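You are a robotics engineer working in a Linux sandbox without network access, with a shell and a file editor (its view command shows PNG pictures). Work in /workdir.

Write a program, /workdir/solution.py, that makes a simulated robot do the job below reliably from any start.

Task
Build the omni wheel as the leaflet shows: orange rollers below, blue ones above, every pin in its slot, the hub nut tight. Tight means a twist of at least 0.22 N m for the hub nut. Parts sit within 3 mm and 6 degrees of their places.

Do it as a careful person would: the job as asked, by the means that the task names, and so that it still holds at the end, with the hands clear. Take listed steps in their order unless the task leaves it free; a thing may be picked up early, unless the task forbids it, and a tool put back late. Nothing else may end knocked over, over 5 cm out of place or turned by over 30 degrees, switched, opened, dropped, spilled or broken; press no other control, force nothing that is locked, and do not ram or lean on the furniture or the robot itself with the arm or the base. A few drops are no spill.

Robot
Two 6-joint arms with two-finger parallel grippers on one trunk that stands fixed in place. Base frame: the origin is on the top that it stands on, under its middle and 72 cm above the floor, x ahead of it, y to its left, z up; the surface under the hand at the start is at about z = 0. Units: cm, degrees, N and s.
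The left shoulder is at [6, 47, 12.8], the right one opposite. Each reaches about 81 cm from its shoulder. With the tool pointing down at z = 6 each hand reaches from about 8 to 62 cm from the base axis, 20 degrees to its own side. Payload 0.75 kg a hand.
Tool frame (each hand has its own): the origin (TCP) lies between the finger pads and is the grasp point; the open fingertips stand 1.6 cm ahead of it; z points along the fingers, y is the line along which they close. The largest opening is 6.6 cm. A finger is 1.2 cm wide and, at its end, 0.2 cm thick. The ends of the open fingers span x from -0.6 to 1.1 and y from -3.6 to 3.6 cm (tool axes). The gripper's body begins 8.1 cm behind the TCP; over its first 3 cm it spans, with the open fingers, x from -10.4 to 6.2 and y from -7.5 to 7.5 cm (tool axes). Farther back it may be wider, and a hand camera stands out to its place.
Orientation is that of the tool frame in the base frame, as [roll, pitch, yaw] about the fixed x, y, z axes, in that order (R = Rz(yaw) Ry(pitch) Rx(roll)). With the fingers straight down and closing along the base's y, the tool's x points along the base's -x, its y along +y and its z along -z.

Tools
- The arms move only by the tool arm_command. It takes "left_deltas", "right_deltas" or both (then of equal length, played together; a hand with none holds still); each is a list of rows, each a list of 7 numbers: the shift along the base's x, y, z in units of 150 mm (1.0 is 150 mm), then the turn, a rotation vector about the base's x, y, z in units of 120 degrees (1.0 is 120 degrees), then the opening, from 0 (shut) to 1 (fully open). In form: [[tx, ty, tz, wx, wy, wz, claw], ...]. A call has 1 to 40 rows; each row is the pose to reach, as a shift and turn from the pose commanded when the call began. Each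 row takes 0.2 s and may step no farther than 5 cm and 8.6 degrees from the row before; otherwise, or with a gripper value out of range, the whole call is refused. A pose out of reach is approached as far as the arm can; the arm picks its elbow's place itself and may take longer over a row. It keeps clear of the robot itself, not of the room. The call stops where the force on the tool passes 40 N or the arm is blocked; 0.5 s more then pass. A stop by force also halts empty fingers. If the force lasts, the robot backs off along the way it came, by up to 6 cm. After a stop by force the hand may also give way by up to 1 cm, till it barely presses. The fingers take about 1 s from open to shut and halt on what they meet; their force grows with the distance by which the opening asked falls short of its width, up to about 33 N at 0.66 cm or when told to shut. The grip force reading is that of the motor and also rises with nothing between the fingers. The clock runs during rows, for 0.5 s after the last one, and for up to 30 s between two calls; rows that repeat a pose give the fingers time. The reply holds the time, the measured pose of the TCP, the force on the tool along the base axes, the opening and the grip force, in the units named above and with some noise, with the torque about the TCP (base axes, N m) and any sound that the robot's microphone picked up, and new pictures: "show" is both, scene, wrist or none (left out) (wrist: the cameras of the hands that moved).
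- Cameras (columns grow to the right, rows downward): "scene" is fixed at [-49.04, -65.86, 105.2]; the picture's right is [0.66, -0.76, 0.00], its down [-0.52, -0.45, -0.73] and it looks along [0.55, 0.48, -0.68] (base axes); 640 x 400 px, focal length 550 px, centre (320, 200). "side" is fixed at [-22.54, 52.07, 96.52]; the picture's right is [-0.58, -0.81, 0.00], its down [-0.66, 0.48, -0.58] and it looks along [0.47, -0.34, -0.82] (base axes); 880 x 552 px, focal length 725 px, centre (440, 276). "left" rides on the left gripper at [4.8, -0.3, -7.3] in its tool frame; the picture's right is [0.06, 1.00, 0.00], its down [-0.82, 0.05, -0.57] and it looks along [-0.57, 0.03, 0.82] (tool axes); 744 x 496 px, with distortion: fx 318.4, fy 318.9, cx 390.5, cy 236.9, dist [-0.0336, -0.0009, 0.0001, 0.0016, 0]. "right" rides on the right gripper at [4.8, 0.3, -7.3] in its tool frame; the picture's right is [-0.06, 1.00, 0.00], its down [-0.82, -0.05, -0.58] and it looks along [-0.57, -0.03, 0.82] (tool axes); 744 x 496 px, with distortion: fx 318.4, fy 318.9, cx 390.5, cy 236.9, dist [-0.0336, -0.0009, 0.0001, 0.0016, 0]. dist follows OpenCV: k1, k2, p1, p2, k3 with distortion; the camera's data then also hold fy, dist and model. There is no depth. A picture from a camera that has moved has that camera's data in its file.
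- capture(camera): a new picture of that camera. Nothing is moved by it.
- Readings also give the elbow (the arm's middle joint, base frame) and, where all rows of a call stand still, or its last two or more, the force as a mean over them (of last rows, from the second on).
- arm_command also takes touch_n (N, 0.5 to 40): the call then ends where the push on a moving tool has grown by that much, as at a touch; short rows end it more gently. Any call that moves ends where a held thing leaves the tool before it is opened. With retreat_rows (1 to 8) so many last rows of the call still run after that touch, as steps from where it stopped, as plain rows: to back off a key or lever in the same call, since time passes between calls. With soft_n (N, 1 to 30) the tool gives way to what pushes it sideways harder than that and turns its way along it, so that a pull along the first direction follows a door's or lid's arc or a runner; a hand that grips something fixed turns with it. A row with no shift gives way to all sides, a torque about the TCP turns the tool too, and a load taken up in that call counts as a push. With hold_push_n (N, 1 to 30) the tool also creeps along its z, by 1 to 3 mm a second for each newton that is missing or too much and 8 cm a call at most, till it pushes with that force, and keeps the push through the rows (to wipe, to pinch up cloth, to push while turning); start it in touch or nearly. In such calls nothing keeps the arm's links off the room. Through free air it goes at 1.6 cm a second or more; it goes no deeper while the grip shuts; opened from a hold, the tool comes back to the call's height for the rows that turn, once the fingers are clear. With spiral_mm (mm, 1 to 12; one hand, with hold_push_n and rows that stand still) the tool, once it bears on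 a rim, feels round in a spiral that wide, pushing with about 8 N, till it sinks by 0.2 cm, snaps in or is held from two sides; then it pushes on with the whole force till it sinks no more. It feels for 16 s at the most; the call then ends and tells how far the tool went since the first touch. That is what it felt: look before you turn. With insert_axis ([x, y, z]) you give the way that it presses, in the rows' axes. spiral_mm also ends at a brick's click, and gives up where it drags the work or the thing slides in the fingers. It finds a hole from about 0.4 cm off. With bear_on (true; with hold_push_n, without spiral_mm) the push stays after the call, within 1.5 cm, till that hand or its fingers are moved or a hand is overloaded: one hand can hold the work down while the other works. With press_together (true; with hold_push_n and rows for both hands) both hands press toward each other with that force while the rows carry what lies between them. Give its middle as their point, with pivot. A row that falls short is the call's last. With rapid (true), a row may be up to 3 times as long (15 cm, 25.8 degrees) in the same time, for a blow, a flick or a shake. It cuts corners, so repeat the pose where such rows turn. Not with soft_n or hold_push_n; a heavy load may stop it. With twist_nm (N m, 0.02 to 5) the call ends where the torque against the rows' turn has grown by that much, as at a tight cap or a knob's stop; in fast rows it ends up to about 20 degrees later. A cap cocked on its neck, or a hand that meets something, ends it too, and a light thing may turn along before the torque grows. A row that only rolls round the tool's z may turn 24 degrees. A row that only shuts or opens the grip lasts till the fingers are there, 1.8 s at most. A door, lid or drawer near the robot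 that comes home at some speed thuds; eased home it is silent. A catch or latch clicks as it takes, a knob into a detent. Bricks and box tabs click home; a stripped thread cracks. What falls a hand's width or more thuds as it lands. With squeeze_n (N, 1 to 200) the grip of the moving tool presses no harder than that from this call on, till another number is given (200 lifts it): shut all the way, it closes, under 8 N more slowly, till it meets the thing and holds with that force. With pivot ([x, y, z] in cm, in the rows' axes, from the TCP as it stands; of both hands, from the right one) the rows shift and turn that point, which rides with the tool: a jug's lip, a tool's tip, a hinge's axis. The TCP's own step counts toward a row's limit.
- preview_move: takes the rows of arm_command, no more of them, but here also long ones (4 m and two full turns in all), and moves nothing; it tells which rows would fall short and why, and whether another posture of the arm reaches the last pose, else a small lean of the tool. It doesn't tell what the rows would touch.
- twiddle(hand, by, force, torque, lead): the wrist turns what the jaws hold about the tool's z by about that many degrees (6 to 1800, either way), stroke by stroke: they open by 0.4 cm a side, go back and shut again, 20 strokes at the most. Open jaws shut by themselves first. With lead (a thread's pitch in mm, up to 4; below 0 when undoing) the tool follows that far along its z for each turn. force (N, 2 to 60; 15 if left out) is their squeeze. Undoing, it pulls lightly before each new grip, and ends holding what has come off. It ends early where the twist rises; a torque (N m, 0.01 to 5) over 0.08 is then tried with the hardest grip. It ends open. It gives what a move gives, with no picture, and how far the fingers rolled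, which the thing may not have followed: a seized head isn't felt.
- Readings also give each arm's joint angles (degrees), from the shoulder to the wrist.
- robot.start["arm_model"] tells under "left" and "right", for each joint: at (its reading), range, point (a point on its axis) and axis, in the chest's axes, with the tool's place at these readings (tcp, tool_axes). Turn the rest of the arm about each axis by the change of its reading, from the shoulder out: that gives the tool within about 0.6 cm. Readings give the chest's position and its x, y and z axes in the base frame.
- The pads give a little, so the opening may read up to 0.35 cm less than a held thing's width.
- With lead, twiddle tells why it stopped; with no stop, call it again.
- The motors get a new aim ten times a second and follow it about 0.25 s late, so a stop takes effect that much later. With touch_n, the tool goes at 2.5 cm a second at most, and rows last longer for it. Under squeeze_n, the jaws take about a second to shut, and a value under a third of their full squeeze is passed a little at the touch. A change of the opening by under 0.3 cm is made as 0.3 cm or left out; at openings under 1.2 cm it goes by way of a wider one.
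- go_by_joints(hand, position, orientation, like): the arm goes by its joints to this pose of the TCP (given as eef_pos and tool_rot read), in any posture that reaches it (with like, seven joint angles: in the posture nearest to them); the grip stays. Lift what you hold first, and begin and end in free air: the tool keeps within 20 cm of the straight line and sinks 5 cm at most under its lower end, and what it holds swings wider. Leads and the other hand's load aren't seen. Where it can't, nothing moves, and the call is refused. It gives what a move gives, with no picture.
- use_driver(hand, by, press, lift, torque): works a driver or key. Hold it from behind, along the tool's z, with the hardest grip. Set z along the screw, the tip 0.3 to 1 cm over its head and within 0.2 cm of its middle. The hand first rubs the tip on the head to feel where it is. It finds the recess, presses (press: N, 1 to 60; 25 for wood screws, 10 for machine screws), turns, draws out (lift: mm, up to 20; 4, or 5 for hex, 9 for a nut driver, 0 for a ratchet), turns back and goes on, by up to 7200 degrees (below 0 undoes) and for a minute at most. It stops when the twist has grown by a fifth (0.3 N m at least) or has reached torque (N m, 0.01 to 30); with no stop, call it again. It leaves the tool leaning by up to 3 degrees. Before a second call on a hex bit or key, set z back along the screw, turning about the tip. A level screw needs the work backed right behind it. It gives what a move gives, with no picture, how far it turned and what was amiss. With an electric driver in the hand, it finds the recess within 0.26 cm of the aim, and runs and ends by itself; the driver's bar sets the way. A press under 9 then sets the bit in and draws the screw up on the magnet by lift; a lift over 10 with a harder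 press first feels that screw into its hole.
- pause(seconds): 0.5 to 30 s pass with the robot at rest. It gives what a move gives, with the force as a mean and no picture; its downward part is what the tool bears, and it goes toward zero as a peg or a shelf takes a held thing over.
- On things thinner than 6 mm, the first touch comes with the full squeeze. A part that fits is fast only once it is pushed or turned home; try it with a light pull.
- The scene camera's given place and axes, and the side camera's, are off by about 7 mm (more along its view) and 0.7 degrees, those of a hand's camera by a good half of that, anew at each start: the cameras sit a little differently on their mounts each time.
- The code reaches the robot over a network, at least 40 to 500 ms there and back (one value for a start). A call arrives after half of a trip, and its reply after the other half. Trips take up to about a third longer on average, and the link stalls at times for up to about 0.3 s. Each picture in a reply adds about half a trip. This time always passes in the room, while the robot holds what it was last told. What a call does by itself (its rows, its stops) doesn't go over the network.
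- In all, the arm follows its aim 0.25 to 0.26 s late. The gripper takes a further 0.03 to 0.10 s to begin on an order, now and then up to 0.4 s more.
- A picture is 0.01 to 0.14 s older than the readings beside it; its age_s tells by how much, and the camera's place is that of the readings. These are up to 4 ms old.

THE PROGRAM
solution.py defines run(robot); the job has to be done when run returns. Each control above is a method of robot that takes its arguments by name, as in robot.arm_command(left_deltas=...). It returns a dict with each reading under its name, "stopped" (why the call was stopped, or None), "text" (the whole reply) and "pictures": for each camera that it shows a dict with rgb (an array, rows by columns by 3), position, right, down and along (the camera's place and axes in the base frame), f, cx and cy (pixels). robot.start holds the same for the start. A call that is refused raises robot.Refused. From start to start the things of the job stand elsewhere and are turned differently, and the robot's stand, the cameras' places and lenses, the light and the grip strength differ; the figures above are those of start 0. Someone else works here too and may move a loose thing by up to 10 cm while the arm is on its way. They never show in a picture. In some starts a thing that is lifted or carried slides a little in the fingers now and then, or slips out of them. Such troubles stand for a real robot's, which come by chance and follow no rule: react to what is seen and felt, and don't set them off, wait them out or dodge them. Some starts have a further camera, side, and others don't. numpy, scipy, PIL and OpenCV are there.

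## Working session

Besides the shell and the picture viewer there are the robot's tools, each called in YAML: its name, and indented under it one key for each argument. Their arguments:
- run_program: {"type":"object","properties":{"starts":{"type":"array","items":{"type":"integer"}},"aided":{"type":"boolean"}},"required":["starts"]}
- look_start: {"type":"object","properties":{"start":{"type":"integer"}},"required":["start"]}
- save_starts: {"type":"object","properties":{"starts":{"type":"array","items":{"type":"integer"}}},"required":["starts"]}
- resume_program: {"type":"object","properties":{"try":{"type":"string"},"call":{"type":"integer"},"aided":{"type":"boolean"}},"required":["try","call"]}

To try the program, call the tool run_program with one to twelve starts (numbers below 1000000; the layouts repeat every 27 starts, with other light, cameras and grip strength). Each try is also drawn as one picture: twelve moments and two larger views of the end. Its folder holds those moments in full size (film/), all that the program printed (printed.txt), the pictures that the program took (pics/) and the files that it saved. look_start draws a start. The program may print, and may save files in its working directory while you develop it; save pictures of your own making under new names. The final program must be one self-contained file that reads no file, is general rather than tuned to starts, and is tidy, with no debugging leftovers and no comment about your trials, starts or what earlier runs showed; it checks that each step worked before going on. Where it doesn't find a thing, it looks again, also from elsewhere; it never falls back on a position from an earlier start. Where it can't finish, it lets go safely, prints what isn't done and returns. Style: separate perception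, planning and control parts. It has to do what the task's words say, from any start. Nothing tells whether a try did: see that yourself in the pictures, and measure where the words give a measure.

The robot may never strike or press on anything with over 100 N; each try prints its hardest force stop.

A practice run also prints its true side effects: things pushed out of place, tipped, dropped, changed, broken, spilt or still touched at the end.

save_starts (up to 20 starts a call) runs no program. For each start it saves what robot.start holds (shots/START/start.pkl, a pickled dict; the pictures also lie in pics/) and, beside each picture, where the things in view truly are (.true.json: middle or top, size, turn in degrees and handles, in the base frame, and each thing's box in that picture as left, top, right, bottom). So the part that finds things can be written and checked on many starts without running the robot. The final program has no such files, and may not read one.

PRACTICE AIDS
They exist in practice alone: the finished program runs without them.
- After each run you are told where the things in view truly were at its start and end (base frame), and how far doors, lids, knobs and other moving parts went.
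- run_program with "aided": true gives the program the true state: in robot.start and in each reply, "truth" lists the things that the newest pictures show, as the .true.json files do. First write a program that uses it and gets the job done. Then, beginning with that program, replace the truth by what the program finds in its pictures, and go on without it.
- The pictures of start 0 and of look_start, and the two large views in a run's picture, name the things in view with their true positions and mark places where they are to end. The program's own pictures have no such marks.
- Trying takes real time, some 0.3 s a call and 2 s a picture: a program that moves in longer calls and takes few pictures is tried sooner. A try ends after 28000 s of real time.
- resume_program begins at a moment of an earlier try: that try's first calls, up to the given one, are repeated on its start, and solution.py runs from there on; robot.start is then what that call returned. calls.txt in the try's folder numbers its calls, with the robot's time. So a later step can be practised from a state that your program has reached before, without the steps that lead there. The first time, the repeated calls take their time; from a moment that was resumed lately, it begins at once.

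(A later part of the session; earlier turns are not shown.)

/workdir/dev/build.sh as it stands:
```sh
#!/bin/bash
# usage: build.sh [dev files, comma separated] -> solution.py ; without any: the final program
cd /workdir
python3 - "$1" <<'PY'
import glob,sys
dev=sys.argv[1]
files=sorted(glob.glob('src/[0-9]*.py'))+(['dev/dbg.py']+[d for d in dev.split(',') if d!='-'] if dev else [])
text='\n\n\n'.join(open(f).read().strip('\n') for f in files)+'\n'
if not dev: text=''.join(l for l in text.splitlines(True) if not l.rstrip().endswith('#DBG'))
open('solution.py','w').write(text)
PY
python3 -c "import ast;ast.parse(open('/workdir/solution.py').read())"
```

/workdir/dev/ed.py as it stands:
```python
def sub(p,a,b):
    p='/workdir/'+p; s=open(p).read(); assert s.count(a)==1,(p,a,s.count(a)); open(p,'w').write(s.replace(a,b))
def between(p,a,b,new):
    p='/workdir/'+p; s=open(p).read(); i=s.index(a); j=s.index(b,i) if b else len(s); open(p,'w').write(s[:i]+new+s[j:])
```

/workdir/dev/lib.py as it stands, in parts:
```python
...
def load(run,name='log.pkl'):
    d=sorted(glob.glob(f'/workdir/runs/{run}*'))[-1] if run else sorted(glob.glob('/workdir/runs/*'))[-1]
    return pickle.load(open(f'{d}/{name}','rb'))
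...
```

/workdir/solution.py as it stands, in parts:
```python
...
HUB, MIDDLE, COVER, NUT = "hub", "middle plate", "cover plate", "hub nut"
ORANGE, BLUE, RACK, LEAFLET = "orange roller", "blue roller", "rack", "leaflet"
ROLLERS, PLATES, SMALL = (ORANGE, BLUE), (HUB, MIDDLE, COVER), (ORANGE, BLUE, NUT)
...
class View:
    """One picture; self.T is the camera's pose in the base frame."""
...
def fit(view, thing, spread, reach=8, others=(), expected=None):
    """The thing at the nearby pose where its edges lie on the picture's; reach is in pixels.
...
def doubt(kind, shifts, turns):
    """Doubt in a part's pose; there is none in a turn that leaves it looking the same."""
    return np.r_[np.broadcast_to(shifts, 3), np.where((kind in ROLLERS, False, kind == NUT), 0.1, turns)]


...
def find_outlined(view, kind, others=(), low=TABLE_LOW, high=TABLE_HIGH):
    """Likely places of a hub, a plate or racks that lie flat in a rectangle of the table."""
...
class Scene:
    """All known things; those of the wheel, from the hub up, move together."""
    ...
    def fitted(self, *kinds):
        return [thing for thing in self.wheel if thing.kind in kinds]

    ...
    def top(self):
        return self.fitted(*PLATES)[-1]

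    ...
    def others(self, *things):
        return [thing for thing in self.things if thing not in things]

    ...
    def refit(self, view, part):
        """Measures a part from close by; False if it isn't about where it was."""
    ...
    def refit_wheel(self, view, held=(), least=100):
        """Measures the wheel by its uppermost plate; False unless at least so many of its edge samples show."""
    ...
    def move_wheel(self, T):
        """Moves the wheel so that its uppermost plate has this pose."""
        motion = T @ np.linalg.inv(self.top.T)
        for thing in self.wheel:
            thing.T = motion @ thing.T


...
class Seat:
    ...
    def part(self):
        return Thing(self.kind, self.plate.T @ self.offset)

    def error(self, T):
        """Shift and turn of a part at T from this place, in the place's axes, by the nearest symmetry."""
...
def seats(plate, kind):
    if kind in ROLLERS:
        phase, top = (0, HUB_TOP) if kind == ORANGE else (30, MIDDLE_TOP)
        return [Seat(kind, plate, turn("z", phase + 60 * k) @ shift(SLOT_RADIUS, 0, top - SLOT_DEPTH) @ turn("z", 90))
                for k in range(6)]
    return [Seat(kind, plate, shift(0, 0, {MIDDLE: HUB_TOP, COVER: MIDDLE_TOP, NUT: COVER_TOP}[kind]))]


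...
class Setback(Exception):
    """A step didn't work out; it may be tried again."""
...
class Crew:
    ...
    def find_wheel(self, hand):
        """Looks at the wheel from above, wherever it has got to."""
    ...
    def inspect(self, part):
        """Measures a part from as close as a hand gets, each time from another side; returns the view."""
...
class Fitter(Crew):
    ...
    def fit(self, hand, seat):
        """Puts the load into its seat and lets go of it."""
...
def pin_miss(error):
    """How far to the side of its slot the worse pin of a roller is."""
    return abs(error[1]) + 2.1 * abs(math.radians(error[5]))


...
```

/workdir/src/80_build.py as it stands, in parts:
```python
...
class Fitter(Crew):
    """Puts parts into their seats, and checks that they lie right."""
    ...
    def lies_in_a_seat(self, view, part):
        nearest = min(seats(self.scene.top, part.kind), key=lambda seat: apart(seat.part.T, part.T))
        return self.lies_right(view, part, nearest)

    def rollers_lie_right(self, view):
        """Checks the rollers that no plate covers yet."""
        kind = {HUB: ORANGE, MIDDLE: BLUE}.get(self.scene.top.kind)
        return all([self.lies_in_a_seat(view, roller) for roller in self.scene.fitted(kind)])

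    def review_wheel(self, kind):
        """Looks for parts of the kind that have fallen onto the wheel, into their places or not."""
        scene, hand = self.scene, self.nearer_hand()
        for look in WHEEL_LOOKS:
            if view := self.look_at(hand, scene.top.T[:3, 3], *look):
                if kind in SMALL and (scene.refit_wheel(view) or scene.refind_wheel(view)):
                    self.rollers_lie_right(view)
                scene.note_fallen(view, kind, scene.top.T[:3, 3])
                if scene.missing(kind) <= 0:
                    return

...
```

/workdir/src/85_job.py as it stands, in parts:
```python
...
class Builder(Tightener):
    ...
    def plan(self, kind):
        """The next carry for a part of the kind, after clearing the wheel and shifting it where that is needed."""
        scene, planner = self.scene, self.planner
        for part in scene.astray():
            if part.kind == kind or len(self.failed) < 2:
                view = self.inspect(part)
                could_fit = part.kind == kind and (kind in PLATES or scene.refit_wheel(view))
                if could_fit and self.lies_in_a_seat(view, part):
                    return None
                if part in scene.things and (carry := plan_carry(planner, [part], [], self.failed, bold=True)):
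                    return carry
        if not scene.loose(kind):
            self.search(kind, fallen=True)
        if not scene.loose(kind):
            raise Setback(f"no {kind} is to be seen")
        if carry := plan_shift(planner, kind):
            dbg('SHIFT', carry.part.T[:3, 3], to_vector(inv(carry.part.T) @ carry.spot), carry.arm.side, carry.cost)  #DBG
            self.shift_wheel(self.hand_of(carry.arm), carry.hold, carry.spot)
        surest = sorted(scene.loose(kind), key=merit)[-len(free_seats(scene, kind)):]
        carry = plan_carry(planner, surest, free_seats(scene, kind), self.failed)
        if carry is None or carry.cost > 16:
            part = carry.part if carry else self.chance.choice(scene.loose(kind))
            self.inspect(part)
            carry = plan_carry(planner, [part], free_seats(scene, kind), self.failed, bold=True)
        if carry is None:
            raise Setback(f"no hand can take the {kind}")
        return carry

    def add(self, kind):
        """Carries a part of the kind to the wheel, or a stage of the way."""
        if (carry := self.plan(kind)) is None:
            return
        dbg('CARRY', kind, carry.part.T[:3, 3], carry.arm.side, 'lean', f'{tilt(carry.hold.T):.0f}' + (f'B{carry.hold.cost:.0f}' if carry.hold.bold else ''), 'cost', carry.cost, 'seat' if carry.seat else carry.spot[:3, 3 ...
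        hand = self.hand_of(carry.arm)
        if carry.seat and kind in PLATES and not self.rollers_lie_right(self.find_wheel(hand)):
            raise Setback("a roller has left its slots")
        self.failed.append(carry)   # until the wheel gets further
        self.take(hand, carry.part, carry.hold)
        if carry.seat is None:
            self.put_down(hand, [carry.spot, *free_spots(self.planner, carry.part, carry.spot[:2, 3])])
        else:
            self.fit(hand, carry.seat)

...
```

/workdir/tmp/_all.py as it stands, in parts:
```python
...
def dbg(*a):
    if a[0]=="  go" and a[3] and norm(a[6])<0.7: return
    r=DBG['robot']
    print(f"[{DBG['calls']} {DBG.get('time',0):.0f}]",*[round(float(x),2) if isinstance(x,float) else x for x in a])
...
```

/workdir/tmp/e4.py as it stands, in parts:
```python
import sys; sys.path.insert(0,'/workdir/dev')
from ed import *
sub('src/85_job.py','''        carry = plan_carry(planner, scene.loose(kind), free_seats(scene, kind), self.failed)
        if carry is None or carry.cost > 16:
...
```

View /tmp/a.png

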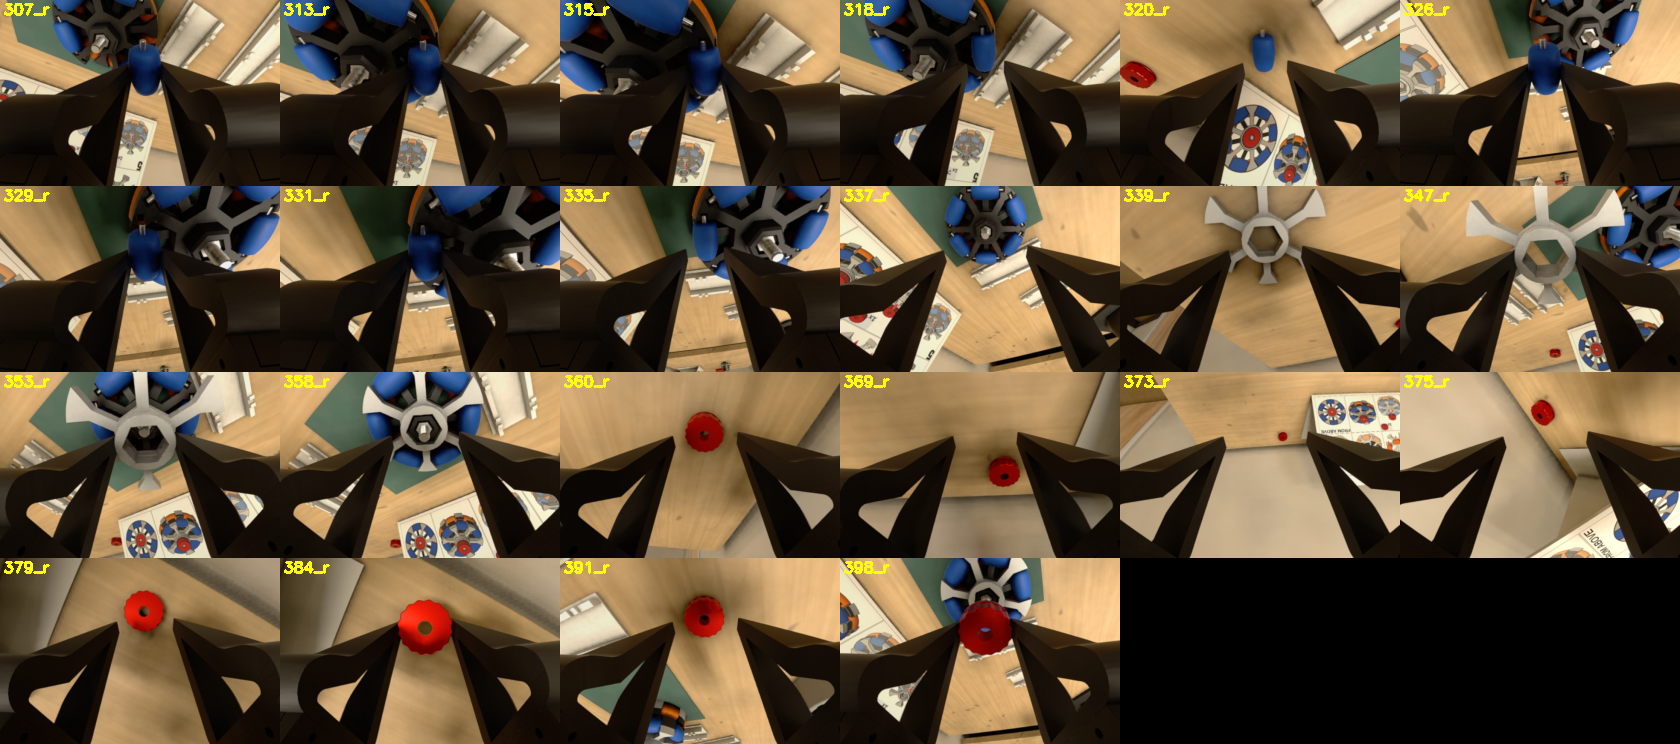

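View /tmp/b.png

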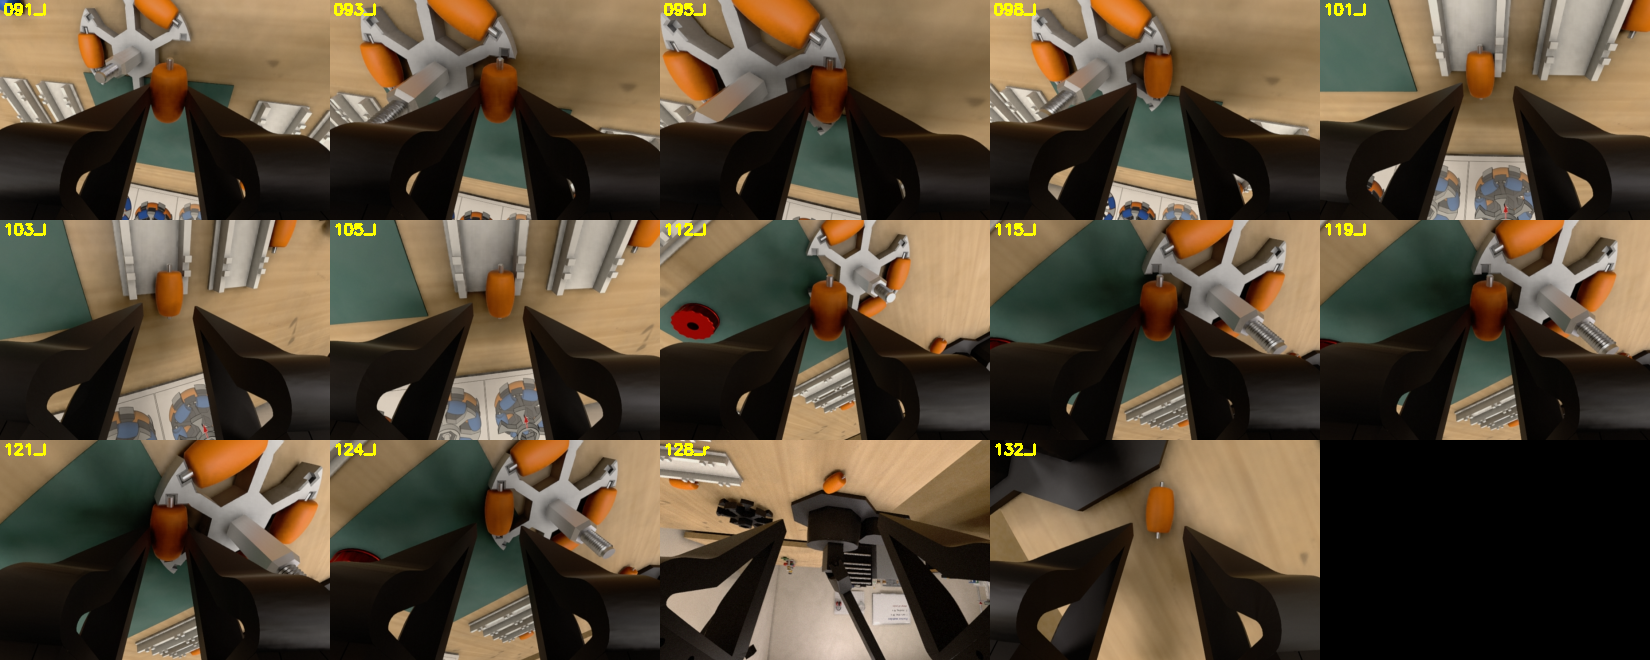

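```bash
cd /workdir && cat > /tmp/high.py <<'EOF'
import glob,json,os
for d in sorted(glob.glob('runs/026_*')):
    out=[]
    for f in sorted(glob.glob(d+'/pics/*.json')):
        n=int(os.path.basename(f)[:3])
        if n<=34: continue
        z=json.load(open(f))['position'][2]
        if z>21: out.append(f'{n}:{z:.0f}')
    print(d[14:],' '.join(out))
EOF
python3 /tmp/high.py
```

```text
459015 35:24 38:25 40:24 43:25 46:42 196:22 203:23 210:23 216:23 336:23 362:22 462:26
486016 35:25 37:25 40:25 156:22 299:24 325:23 420:26
513018 35:24 37:24 40:23 184:22 193:21 336:24 364:22 459:26
540019 35:23 37:23 40:23 43:40 46:41 172:22 198:42 307:24 350:23 449:27
567021 35:25 37:25 40:25 164:23 173:21 282:24 310:23 404:26
594001 35:24 37:24 40:24 43:41 45:41 48:41 50:41 190:22 198:21 317:24 362:23 453:26
621004 36:25 39:24 67:41 163:22 172:21 303:24 331:22 444:26
648008 36:26 38:26 41:26 109:41 162:22 171:21 296:24 323:22 426:26
675009 35:25 37:25 40:25 183:22 191:21 309:24 342:22 443:26
702014 36:25 38:25 41:25 174:22 316:24 343:23 433:26
729011 35:26 37:26 40:26 43:42 45:41 48:41 50:42 189:23 198:22 203:21 337:24 373:41 398:22 409:21 497:27
756006 35:27 37:27 40:27 175:22 184:22 215:24 217:30 219:36 222:41 225:41 296:41 316:24 324:21 355:23 450:26
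```

```bash
cd /workdir && cat > /tmp/multi.py <<'EOF'
import sys; sys.path.insert(0,'/tmp')
import glob,os,cv2,numpy as np
rows=[]
for s,n,before,after in [(540019,198,3,4),(621004,67,3,4),(648008,109,3,4),(756006,215,4,3),(756006,225,1,6),(756006,296,3,4),(459015,196,0,7)]:
    fs=sorted(glob.glob(f'runs/026_start{s}/pics/*.png')); i=[int(os.path.basename(f)[:3]) for f in fs].index(n)
    ims=[]
    for f in fs[i-before:i+after+1]:
        im=cv2.resize(cv2.imread(f),(240,160),interpolation=cv2.INTER_AREA); cv2.putText(im,f'{s} '+os.path.basename(f)[:5],(3,14),0,0.5,(0,255,255),2); ims.append(im)
    rows.append(np.hstack(ims))
cv2.imwrite('/tmp/c.png',np.vstack(rows))
EOF
python3 /tmp/multi.py
```

```text
(no output)
```

View /tmp/c.png

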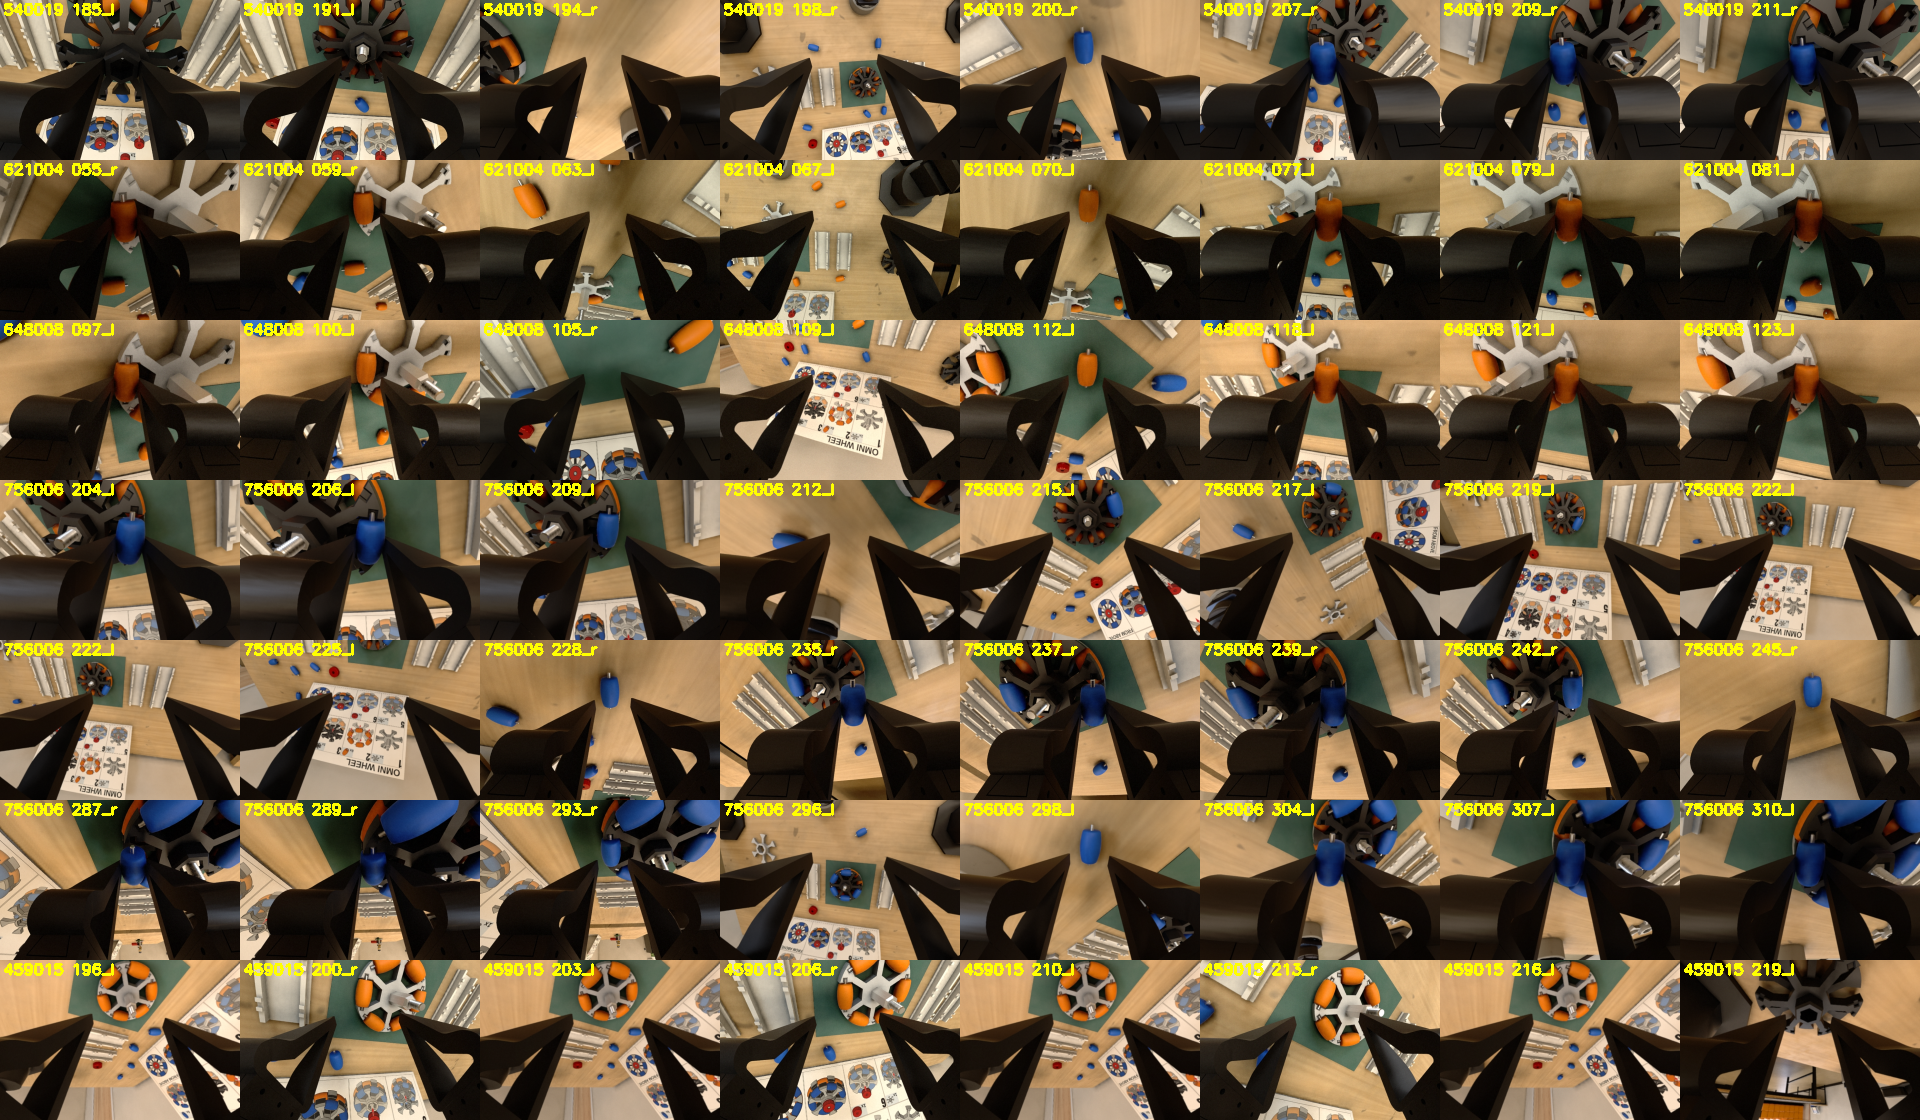

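```bash
cd /workdir && cat > /tmp/replay.py <<'EOF'
import sys,json,cv2,numpy as np
sys.path.insert(0,'/workdir')
from solution import *
np.set_printoptions(precision=2,suppress=True,linewidth=150)
def load(run,name):
    d=json.load(open(f'runs/{run}/pics/{name}.json')); d['rgb']=cv2.imread(f'runs/{run}/pics/{name}.png')[...,::-1].copy()
    v=View(d)
    return v
for name in ['196_left','203_left','210_left','216_left','200_right','206_right','213_right']:
    v=load('026_start459015',name)
    best=None
    for dz in (0,):
        fs=find_outlined(v,HUB,(),np.array([20.,-22]),np.array([45.,2]))
    hub=max(fs,key=merit)
    sc=Scene(); sc.things=[hub]; sc.wheel=[hub]
    for s in seats(hub,ORANGE):
        p=s.part; sc.things.append(p); sc.wheel.append(p)
    for _ in range(2):
        f=fit(v,hub,(2,2,2,9,9,9),5,sc.others(hub)); sc.move_wheel(f.T)
    print(name,'eye',v.eye,'hub',hub.T[:3,3],round(f.support,2),f.count)
    for s,p in zip(seats(hub,ORANGE),sc.fitted(ORANGE)):
        T=p.T.copy(); ok=sc.refit(v,p); e=s.error(p.T); print('   ',s.part.T[:2,3],ok,e,'pin',round(pin_miss(e),2), '' if ok and pin_miss(e)<.33 and e[2]<.6 else 'BAD'); p.T=T
EOF
python3 /tmp/replay.py; python3 - <<'EOF'
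import cv2,numpy as np
r='/workdir/runs/026_start459015/pics/'
a=[cv2.resize(cv2.imread(r+n)[0:260,230:560],None,fx=2.2,fy=2.2,interpolation=cv2.INTER_CUBIC) for n in ('196_left.png','200_right.png')]
cv2.imwrite('/tmp/d.png',np.hstack(a))
EOF
```

```text
196_left eye [24.59 -2.05 22.49] hub [ 31.65 -11.24   1.25] 0.65 587
    [35.93 -8.26] True [ 0.19  0.13  0.12  0.   -3.61  2.19] pin 0.21 
    [31.28 -6.05] True [ 0.08 -0.02  0.11  0.    7.27  2.46] pin 0.11 
    [27.04 -8.96] True [-0.02  0.05  0.13  0.    0.4   0.27] pin 0.06 
    [ 27.45 -14.09] True [-0.16  0.07  0.18  0.    4.39 -1.16] pin 0.11 
    [ 32.1 -16.3] True [-0.02  0.18  0.05  0.   -8.73  5.04] pin 0.37 BAD
    [ 36.34 -13.39] True [ 0.1   0.06 -0.07  0.    0.31 -0.19] pin 0.06 
203_left eye [24.43 -2.11 22.79] hub [ 31.65 -11.26   1.24] 0.65 593
    [35.93 -8.28] True [ 0.17  0.13  0.1   0.   -3.57  2.  ] pin 0.2 
    [31.27 -6.07] True [ 0.08 -0.02  0.11  0.    7.94  2.43] pin 0.11 
    [27.04 -8.98] True [ 0.02  0.04  0.14  0.   -8.07 -1.62] pin 0.1 
    [ 27.46 -14.11] True [-0.17  0.06  0.17  0.    4.56 -1.42] pin 0.11 
    [ 32.11 -16.32] True [-0.04  0.2   0.08  0.   -4.95  3.44] pin 0.33 
    [ 36.34 -13.4 ] True [ 0.09  0.06 -0.08  0.    0.29 -0.32] pin 0.07 
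210_left eye [24.65 -2.07 22.77] hub [ 31.66 -11.24   1.26] 0.65 589
    [35.94 -8.26] True [ 0.18  0.13  0.12  0.   -3.81  1.85] pin 0.2 
    [31.29 -6.05] True [ 0.09 -0.03  0.17  0.   -3.26  0.88] pin 0.06 
    [27.05 -8.96] True [ 0.02  0.03  0.17  0.   -7.49 -2.03] pin 0.11 
    [ 27.46 -14.09] True [-0.16  0.06  0.16  0.    3.75 -1.08] pin 0.1 
    [ 32.11 -16.3 ] True [-0.03  0.2   0.07  0.   -7.84  4.16] pin 0.35 BAD
    [ 36.35 -13.39] True [ 0.1   0.07 -0.06  0.    0.08 -0.03] pin 0.07 
216_left eye [24.52 -2.08 22.7 ] hub [ 31.65 -11.24   1.25] 0.65 593
    [35.93 -8.26] True [ 0.2   0.14  0.13  0.   -3.64  2.37] pin 0.23 
    [31.28 -6.05] True [ 0.1  -0.03  0.17  0.   -2.62  1.12] pin 0.07 
    [27.05 -8.96] True [-0.04  0.04  0.13  0.    3.48  0.87] pin 0.08 
    [ 27.46 -14.09] True [-0.16  0.06  0.18  0.    4.63 -1.07] pin 0.1 
    [ 32.11 -16.3 ] True [-0.02  0.18  0.06  0.   -5.35  3.68] pin 0.32 
    [ 36.35 -13.39] True [ 0.11  0.06 -0.07  0.    0.83 -0.3 ] pin 0.07 
200_right eye [ 32.67 -20.57  15.75] hub [ 32.35 -11.09  -1.34] 0.79 589
    [36.04 -7.51] True [ 0.04  0.03 -0.06  0.   -0.26 -0.35] pin 0.04 
    [31.11 -6.04] True [-0.02  0.01  0.01  0.   -0.9   1.01] pin 0.05 
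    [27.37 -9.58] True [ 0.11  0.11  0.05  0.    3.37 -2.15] pin 0.19 
    [ 28.56 -14.58] False [0. 0. 0. 0. 0. 0.] pin 0.0 BAD
    [ 33.49 -16.05] True [ 0.01  0.03  0.05  0.    0.81 -0.02] pin 0.03 
    [ 37.23 -12.51] True [-0.02  0.05  0.05  0.    1.1  -0.06] pin 0.05 
206_right eye [ 28.43 -20.69  15.14] hub [ 32.51 -10.82  -1.26] 0.84 510
    [36.18 -7.21] True [ 0.11 -0.06 -0.16  0.   -5.12  5.46] pin 0.26 
    [31.25 -5.76] True [-0.06 -0.09 -0.09  0.    0.62 -1.09] pin 0.13 
    [27.52 -9.31] True [ 0.12  0.09  0.04  0.    2.49 -1.07] pin 0.13 
    [ 28.72 -14.31] False [ 0. -0.  0.  0. -0. -0.] pin 0.0 BAD
    [ 33.66 -15.76] True [ 0.    0.05  0.    0.    1.47 -0.19] pin 0.06 
    [ 37.39 -12.21] True [ 0.05  0.05 -0.05  0.    0.06 -0.45] pin 0.06 
213_right eye [ 37.96 -18.93  15.54] hub [ 32.28 -11.24  -1.17] 0.72 551
    [36.04 -7.72] True [ 0.02  0.04 -0.07  0.   -1.26  0.31] pin 0.06 
    [31.13 -6.18] False [ 0.  0. -0.  0. -0. -0.] pin 0.0 BAD
    [27.34 -9.67] True [ 0.01  0.06 -0.03  0.    2.01 -2.13] pin 0.13 
    [ 28.46 -14.69] True [ 0.04  0.01  0.02  0.   -0.82  0.7 ] pin 0.03 
    [ 33.37 -16.23] True [ 0.05  0.05  0.05  0.    0.04 -0.1 ] pin 0.05 
    [ 37.16 -12.74] True [-0.    0.02  0.08  0.    3.52  1.26] pin 0.07 
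```

View /tmp/d.png

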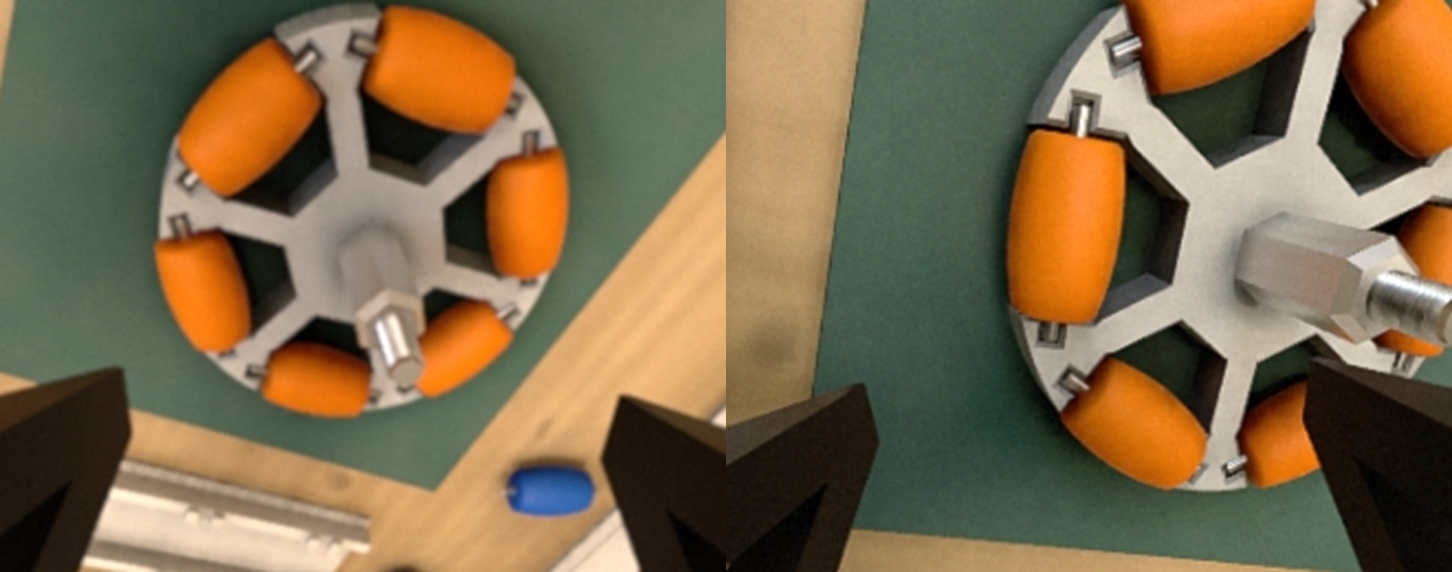

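```bash
cd /workdir && cp -r src old/src_026 && cat > /tmp/fix.py <<'EOF'
import sys
sys.path.insert(0,'/workdir/dev')
from ed import sub
sub('src/80_build.py','''    def rollers_lie_right(self, view):
        """Checks the rollers that no plate covers yet."""
        kind = {HUB: ORANGE, MIDDLE: BLUE}.get(self.scene.top.kind)
        return all([self.lies_in_a_seat(view, roller) for roller in self.scene.fitted(kind)])
''','''    def proves_seated(self, view, part):
        """Measures the wheel and a loose part on it in a close view; enters the part as fitted if it is in a seat."""
        return (part.kind in PLATES or self.scene.refit_wheel(view)) and self.lies_in_a_seat(view, part)

    def doubtful_rollers(self, view):
        """Measures the rollers that no plate covers yet; returns those that no longer count as fitted."""
        kind = {HUB: ORANGE, MIDDLE: BLUE}.get(self.scene.top.kind)
        return [roller for roller in self.scene.fitted(kind) if not self.lies_in_a_seat(view, roller)]

    def check_rollers(self, hand):
        """Makes sure that the rollers are in their slots before a plate covers them; a close look settles a doubt."""
        for roller in self.doubtful_rollers(self.find_wheel(hand)):
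            self.scene.things = self.scene.others(roller) + [roller]
            if not self.proves_seated(self.inspect(roller), roller):
                raise Setback("a roller has left its slots")
''')
sub('src/80_build.py','''                    self.rollers_lie_right(view)
''','''                    self.doubtful_rollers(view)
''')
sub('src/85_job.py','''                could_fit = part.kind == kind and (kind in PLATES or scene.refit_wheel(view))
                if could_fit and self.lies_in_a_seat(view, part):
                    return None
''','''                if part.kind == kind and self.proves_seated(view, part):
                    return None
''')
sub('src/85_job.py','''        if carry.seat and kind in PLATES and not self.rollers_lie_right(self.find_wheel(hand)):
            raise Setback("a roller has left its slots")
''','''        if carry.seat and kind in PLATES:
            self.check_rollers(hand)
''')
EOF
python3 /tmp/fix.py && dev/build.sh && awk 'length>120 {print FILENAME":"FNR": "$0}' solution.py; python3 dev/unused.py; grep -n rollers_lie_right -r src dev/*.py; dev/build.sh -; cat dev/brief.sh
```

```text
unused ['run']
undefined set()
#!/bin/bash
# compact story of a run
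python3 - "$@" <<'PY'
import sys,glob,re
for run in sys.argv[1:]:
  for d in sorted(glob.glob(f'/workdir/runs/{run}*')):
    out=[];cur=''
    for l in open(d+'/printed.txt'):
        l=l.rstrip()
        m=re.match(r'\[(\d+) (\d+)\] CARRY (\w+) \w+ \[(.*?)\] (\w+) lean (\S+) cost (\S+) (\w*)',l)
        if m:
            out.append(cur); p=[round(float(x)) for x in m[4].split()[:2]]
            cur=f"{m[1]}:{m[3][:3]}{p}{m[5][0]} {'B' if 'B' in m[6] else 'c'}{float(m[7]):.0f}{'' if m[8]=='seat' else ' relay'} "
        elif 'hover error' in l: cur+='h'
        elif 'down error' in l: cur+='d'
        elif ' gate ' in l: cur+='g'
        elif 'RESULT' in l: cur+='+' if 'True' in l else '?'
        elif ' search ' in l: cur+='s'
        elif '  go ' in l: cur+='~'
        elif ' stroke ' in l: cur+='t'
        elif ' tight ' in l: cur+='T'+l.split()[-2]
        elif re.search('DROP|SETBACK|SHIFT|Traceback|STOPPED|GAVE|Error|NUT|HOVER|^real|scene|refind|[Nn]ot done|[Dd]one',l): cur+=' <'+re.sub(r' +',' ',l.replace('SETBACK ','!').replace('slipped out of the fingers','slipped').replace('the ','').replace("isn't where it was",'moved'))[:75]+'> '
    print(d.split('/')[-1],' | '.join(out+[cur]))
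PY
```

run_program:
  starts: [459015,729011]

```text
start 459015: the program ran to its end; ended at 953 s after 378 calls; force stops 0; side effects: none; picture: runs/027_start459015/film.png
truly, at the start (base frame, cm): wheel hub middle [32.6, -10.3, 4.0], turned -83.0 degrees; middle plate middle [15.9, 30.5, 2.2], turned -61.0 degrees; cover plate middle [21.6, -56.8, 1.1], turned -68.0 degrees; roller middle [35.7, -0.3, 1.3], turned -172.0 degrees; roller middle [5.7, 14.2, 1.1], turned 41.0 degrees; roller middle [16.9, -3.4, 1.1], turned -73.0 degrees; roller middle [13.1, 9.9, 1.1], turned 13.0 degrees; roller middle [47.6, 21.1, 1.1], turned -116.0 degrees; roller middle [46.0, 5.2, 1.1], turned 7.0 degrees; roller middle [50.6, -39.7, 1.1], turned 159.0 degrees; roller middle [46.3, -17.3, 1.1], turned -161.0 degrees; roller middle [11.4, -10.9, 1.1], turned 35.0 degrees; roller middle [17.1, -31.4, 1.1], turned -139.0 degrees; roller middle [51.3, -53.1, 1.1], turned 87.0 degrees; roller middle [44.3, -26.7, 1.1], turned 160.0 degrees; hub nut middle [35.7, -42.8, 0.8], turned 51.0 degrees
truly, at the end (base frame, cm): wheel hub middle [32.7, -10.3, 4.0], turned -88.0 degrees; middle plate middle [32.7, -10.3, 3.9], turned 33.0 degrees; cover plate middle [32.7, -10.2, 5.3], turned -87.0 degrees; roller middle [37.2, -12.6, 1.5], turned -118.0 degrees; roller middle [32.5, -5.2, 1.5], turned 2.0 degrees; roller middle [32.9, -15.4, 1.5], turned 2.0 degrees; roller middle [28.4, -13.0, 1.5], turned -58.0 degrees; roller middle [28.2, -7.9, 1.5], turned -118.0 degrees; roller middle [37.0, -7.5, 1.5], turned -58.0 degrees; roller middle [35.0, -5.7, 4.0], turned 153.0 degrees; roller middle [35.6, -14.5, 4.0], turned -147.0 degrees; roller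 middle [37.9, -9.9, 4.0], turned 93.0 degrees; roller middle [30.5, -14.8, 4.0], turned 153.0 degrees; roller middle [27.6, -10.5, 4.0], turned 93.0 degrees; roller middle [29.9, -6.0, 4.0], turned -147.0 degrees; hub nut middle [32.7, -10.3, 7.2], turned 26.0 degrees
==================================================================================================================================================================================================================================================================================================================================================================================================================================================================================================================================================================================================================================================================================================================================================================================================================================================================================================================================================================================================================================================================================================================================================================================================================================================================================================================================================================================================================================================================================================================================================================================================================================================================================================================================================================================================================================================================================================================================================================================================================================================================================================================================================================================================================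=================================================================================================================================================================================================================================================================================================================================================================================

start 729011: the program ran to its end; ended at 959 s after 413 calls; force stops 0; side effects: none; picture: runs/027_start729011/film.png
truly, at the start (base frame, cm): wheel hub middle [31.2, 0.2, 4.0], turned 91.0 degrees; middle plate middle [34.2, 36.5, 2.2], turned -75.0 degrees; cover plate middle [33.2, -50.9, 1.1], turned 35.0 degrees; roller middle [44.8, -1.6, 1.1], turned -40.0 degrees; roller middle [10.1, 6.1, 1.1], turned 160.0 degrees; roller middle [46.0, 11.3, 1.1], turned -164.0 degrees; roller middle [30.3, 23.9, 1.5], turned 10.0 degrees; roller middle [41.0, 22.4, 1.1], turned 86.0 degrees; roller middle [16.3, -3.6, 1.1], turned -74.0 degrees; roller middle [11.8, -14.8, 1.1], turned 5.0 degrees; roller middle [18.1, 8.5, 1.1], turned -158.0 degrees; roller middle [45.9, -23.0, 1.1], turned 45.0 degrees; roller middle [27.1, -10.0, 1.3], turned -131.0 degrees; roller middle [46.5, -15.9, 1.2], turned 46.0 degrees; roller middle [54.0, -44.8, 1.1], turned 96.0 degrees; hub nut middle [61.7, -33.6, 0.8], turned 128.0 degrees
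truly, at the end (base frame, cm): wheel hub middle [31.3, 0.3, 4.0], turned 84.0 degrees; middle plate middle [31.3, 0.3, 3.9], turned -97.0 degrees; cover plate middle [31.3, 0.3, 5.3], turned 23.0 degrees; roller middle [30.7, -4.8, 1.5], turned -6.0 degrees; roller middle [27.2, 3.4, 1.5], turned -127.0 degrees; roller middle [36.0, 2.4, 1.5], turned -66.0 degrees; roller middle [31.9, 5.4, 1.5], turned 174.0 degrees; roller middle [26.6, -1.8, 1.5], turned 114.0 degrees; roller middle [35.5, -2.8, 1.5], turned -126.0 degrees; roller middle [33.4, -4.4, 4.0], turned 23.0 degrees; roller middle [34.4, 4.4, 4.0], turned 143.0 degrees; roller middle [36.4, -0.3, 4.0], turned 82.0 degrees; roller middle [28.3, -3.8, 4.0], turned 143.0 degrees; roller middle [29.4, 5.0, 4.0], turned 23.0 degrees; roller middle [26.2, 0.9, 4.0], turned 82.0 degrees; hub nut middle [31.3, 0.3, 7.2], turned 100.0 degrees
=============================================================================================================================================================================================================================================================================================================================================================================================================================================================================================================================================================================================================================================================================================================================================================================================================================================================================================================================================================================================================================================================================================================================================================================================================================================================================================================================================================================================================================================================================================================================================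======================================================================================================================================================================================================================================================================================================================================================================================================================================================================================================================================================================================================================================================================================================================================================================================================================================================================================================================================================================================================================================================
```

```bash
cd /workdir && dev/brief.sh 027; grep -n "CARRY hub nut" -A22 runs/027_start729011/printed.txt | cut -c1-220 | head -60
```

```text
027_start459015  <[31 96] scene {'hub': 1, 'mid': 1, 'cov': 1, 'ora': 6, 'blu': 6, 'rac': 4, >  | 31:ora[36, 0]r c1 hd+ | 47:ora[17, -3]r c1 hd+ | 63:ora[47, 22]l c2 hd+ | 82:ora[13, 10]r c2 hd+ | 100:ora[5, 14]l c2 hd+ | 116:ora[46, 6]l c5 ~~~hd+ | 134:mid[15, 31]l c10 ++++++hhgg+ | 156:blu[11, -11]r c2 hd+ | 173:blu[52, -52]r c2 hd+ | 189:blu[44, -26]r c2 hd+ | 205:blu[17, -31]r c3 hd+ | 223:blu[46, -17]r c3 hd+ | 241:blu[51, -39]r c4 hd+ | 256:cov[22, -56]r c2 ++++++hgg+ | 274:hub[36, -42]r c3 hg+t+tt+tt+tt+tt+tttttttT0.03+tttttttT0.02+ttT0.34T0.39T0.41T0.5+ <Done: wheel is built and its nut is tight.>  <real 1269> 
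027_start729011 ssss <[39 134] scene {'hub': 1, 'mid': 1, 'cov': 1, 'ora': 6, 'blu': 6, 'rac': 4,>  | 39:ora[16, -4]r c1 hd+ | 57:ora[41, 22]l c1 hd+ | 75:ora[46, 11]l c2 hd+ | 93:ora[45, -2]r c3 hd+ | 112:ora[10, 6]l c10 hd+ | 131:ora[30, 24]l c18 relay  | 142:ora[17, -6]l c3 hd+ | 158:mid[34, 37]l c0 ++++++hgg+ | 178:blu[11, -15]r c2 hd+ | 194:blu[53, -45]r c2 hd+ | 211:blu[27, -10]r c2 hd+ | 229:blu[18, 9]l c2 hd+ | 247:blu[45, -23]r c4 hd+ | 266:blu[46, -16]r c4 hd+ | 284:cov[33, -51]r c0 ++++++hhgg+ | 309:hub[61, -33]r c3 hg+t+tt+tt+tt+tt+tttttttT0.06+tttttttT0.03+ttT0.44+ <Done: wheel is built and its nut is tight.>  <real 1232> 
250:[309 751] CARRY hub nut [ 61.03 -33.44   0.1 ] right lean 0 cost 2.78 seat [31.    0.18  6.44]
251-[311 758]    #141 refit hub nu sup 0.65 n 167 moved [ 0.25 -0.41 -0.24 -0.01 -0.1   0.29]
252-[314 765]   at grip [ 0.14 -0.03  0.14 -0.02  0.08  0.13] tilt 0.09
253-[315 766]   gripped 3.91 32.2
254-[318 776]    #142 load hub nu sup 0.54 n 159 moved [-0.15  0.02  0.04  0.91  2.36 -0.11]
255-[318 776]    #143 wheel cover  sup 0.73 n 309 moved [ 0.01 -0.    0.01  0.04  0.13  0.14]
256-[322 783]    #144 load hub nu sup 0.54 n 160 moved [-0.   -0.01 -0.01 -1.18  0.51 -0.08]
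257-[322 783]    #145 wheel cover  sup 0.71 n 304 moved [ 0.   -0.02 -0.04  0.1   0.22 -0.09]
258-[322 783]   hover error [ 0.06  0.03  2.   -0.79  0.63  0.  ] tilt 2.66
259-[323 786]   gate 0.75 0 [-0.07 -0.01  0.83  0.21 -0.45  0.  ]
260-[327 792]    #146 wheel cover  sup 0.70 n 297 moved [-0.05 -0.1   0.03  0.01  0.23 -1.03]
261-[327 792]    #147 refit hub nu sup 0.63 n 168 moved [-0.1  -0.2   0.05  0.19  0.65 -0.  ]
262-[327 792]   RESULT True [-0.06 -0.1   0.77  0.18  0.42  0.  ]
263-[330 802]    #148 wheel cover  sup 0.73 n 438 moved [-0.09 -0.1   0.03  0.41  0.1  -0.01]
264-[332 806]   at grip [-0.09  0.14  0.27 -0.15  0.11  0.16] tilt 0.42
265-[333 808]   gripped 3.88 32.5
266-[334 810]   stroke 155.0 154.2 0.06 3.88 9.16
267-[339 818]    #149 wheel cover  sup 0.76 n 313 moved [-0.03  0.09  0.02  0.03 -0.16 -0.07]
268-[339 818]    #150 refit hub nu sup 0.64 n 167 moved [-0.01 -0.04 -0.04 -0.9   0.22 -0.  ]
269-[339 818]   RESULT True [-0.01 -0.04  0.73 -0.9   0.22  0.  ]
270-[342 826]   stroke 0.25 -0.5 0.07 3.81 9.47
271-[343 828]   stroke 155.0 154.3 0.03 3.81 9.42
272-[348 836]    #151 wheel cover  sup 0.77 n 311 moved [ 0.02  0.02 -0.    0.03  0.09  0.14]
```

```bash
cd /workdir && cat > dev/force_doubt.py <<'EOF'
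_doubtful = Fitter.doubtful_rollers
def _forced(self, view):
    out = _doubtful(self, view)
    kind = {HUB: ORANGE, MIDDLE: BLUE}.get(self.scene.top.kind)
    rs = self.scene.fitted(kind)
    if len(rs) == 6:
        a, b = rs[1], rs[4]
        self.scene.wheel = [t for t in self.scene.wheel if t is not a and t is not b]
        self.scene.things.remove(b)
        dbg('NUT forced doubt')
        out += [a, b]
    return out
Fitter.doubtful_rollers = _forced
EOF
dev/build.sh dev/force_doubt.py
```

```text
(no output)
```

run_program:
  starts: [15,8]

```text
start 15: the program ran to its end; ended at 790 s after 386 calls; force stops 0; side effects: none; picture: runs/028_start15/film.png
truly, at the start (base frame, cm): wheel hub middle [32.6, -10.3, 4.0], turned -83.0 degrees; middle plate middle [15.9, 30.5, 2.2], turned -61.0 degrees; cover plate middle [21.6, -56.8, 1.1], turned -68.0 degrees; roller middle [35.7, -0.3, 1.3], turned -172.0 degrees; roller middle [5.7, 14.2, 1.1], turned 41.0 degrees; roller middle [16.9, -3.4, 1.1], turned -73.0 degrees; roller middle [13.1, 9.9, 1.1], turned 13.0 degrees; roller middle [47.6, 21.1, 1.1], turned -116.0 degrees; roller middle [46.0, 5.2, 1.1], turned 7.0 degrees; roller middle [50.6, -39.7, 1.1], turned 159.0 degrees; roller middle [46.3, -17.3, 1.1], turned -161.0 degrees; roller middle [11.4, -10.9, 1.1], turned 35.0 degrees; roller middle [17.1, -31.4, 1.1], turned -139.0 degrees; roller middle [51.3, -53.1, 1.1], turned 87.0 degrees; roller middle [44.3, -26.7, 1.1], turned 160.0 degrees; hub nut middle [35.7, -42.8, 0.8], turned 51.0 degrees
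truly, at the end (base frame, cm): wheel hub middle [32.8, -10.0, 4.0], turned -107.0 degrees; middle plate middle [32.8, -9.9, 3.9], turned 13.0 degrees; cover plate middle [32.9, -9.9, 5.3], turned -107.0 degrees; roller middle [36.3, -13.8, 1.5], turned -137.0 degrees; roller middle [34.3, -5.0, 1.5], turned -17.0 degrees; roller middle [31.3, -14.9, 1.5], turned -17.0 degrees; roller middle [27.7, -11.1, 1.5], turned -77.0 degrees; roller middle [29.3, -6.1, 1.5], turned -137.0 degrees; roller middle [37.9, -8.8, 1.5], turned -77.0 degrees; roller middle [36.6, -6.4, 4.0], turned 133.0 degrees; roller middle [34.0, -15.0, 4.0], turned -167.0 degrees; roller middle [37.8, -11.5, 4.0], turned 73.0 degrees; roller middle [29.1, -13.5, 4.0], turned 133.0 degrees; roller middle [27.8, -8.5, 4.0], turned 73.0 degrees; roller middle [31.6, -4.9, 4.0], turned -167.0 degrees; hub nut middle [32.8, -10.0, 7.2], turned -2.0 degrees
====================================================================================================================================================================================================================================================================================================================================================================================================================================================================================================================================================================================================================================================================================================================================================================================================================================================================================================================================================================================================================================================================================================================================================================================================================================================================================================================================================================================================================================================================================================================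===============================================================================================================================================================================================================================================================================================================================================================================================================================================================================================================================================================================================================================================================================================================================================================================================================================================================================================================================================================================================================================================================================

start 8: the program ran to its end; ended at 924 s after 403 calls; force stops 0; side effects: none; picture: runs/028_start8/film.png
truly, at the start (base frame, cm): wheel hub middle [19.7, 2.3, 4.0], turned -95.0 degrees; middle plate middle [43.0, 46.9, 2.2], turned 49.0 degrees; cover plate middle [33.6, -35.2, 1.1], turned 175.0 degrees; roller middle [20.3, 40.3, 1.1], turned -135.0 degrees; roller middle [44.6, 22.4, 1.1], turned 166.0 degrees; roller middle [33.0, 6.0, 1.3], turned 148.0 degrees; roller middle [9.9, 23.1, 1.1], turned 136.0 degrees; roller middle [35.5, 0.5, 1.3], turned 170.0 degrees; roller middle [37.7, 12.7, 1.3], turned 159.0 degrees; roller middle [45.0, -11.3, 1.1], turned -163.0 degrees; roller middle [52.0,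 -23.2, 1.1], turned 29.0 degrees; roller middle [37.2, -11.6, 1.7], turned -92.0 degrees; roller middle [11.8, -26.0, 1.1], turned -84.0 degrees; roller middle [13.7, -11.5, 1.1], turned 112.0 degrees; roller middle [44.6, 14.7, 1.1], turned 33.0 degrees; hub nut middle [44.9, -19.3, 0.8], turned 25.0 degrees
truly, at the end (base frame, cm): wheel hub middle [19.1, 3.2, 3.9], turned 160.0 degrees; middle plate middle [19.1, 3.2, 3.8], turned -80.0 degrees; cover plate middle [19.1, 3.2, 5.3], turned 100.0 degrees; roller middle [24.0, 1.4, 1.5], turned 70.0 degrees; roller middle [14.4, 5.0, 1.3], turned 70.0 degrees; roller middle [15.2, -0.1, 1.3], turned 130.0 degrees; roller middle [18.3, 8.3, 1.4], turned 9.0 degrees; roller middle [23.1, 6.5, 1.5], turned 130.0 degrees; roller middle [20.0, -1.8, 1.4], turned 10.0 degrees; roller middle [24.2, 4.1, 4.1], turned 100.0 degrees; roller middle [20.9, 8.0, 4.0], turned -20.0 degrees; roller middle [14.1, 2.3, 3.9], turned 100.0 degrees; roller middle [15.9, 7.2, 3.9], turned -140.0 degrees; roller middle [17.4, -1.6, 3.9], turned -20.0 degrees; roller middle [22.4, -0.7, 4.0], turned -140.0 degrees; hub nut middle [19.0, 3.2, 7.1], turned -95.0 degrees
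================================================================================================================================================================================================================================================================================================================================================================================================================================================================================================================================================================================================================================================================================================================================================================================================================================================================================================================================================================================================================================================================================================================================================================================================================================================================================================================================================================================================================================================================================================================================================================================================================================================================================================================================================================================================================================================================================================================================================================================================================================================================================================================================================================================================================================================================================================================================================================================================================================================================================================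===================================================================================================
```

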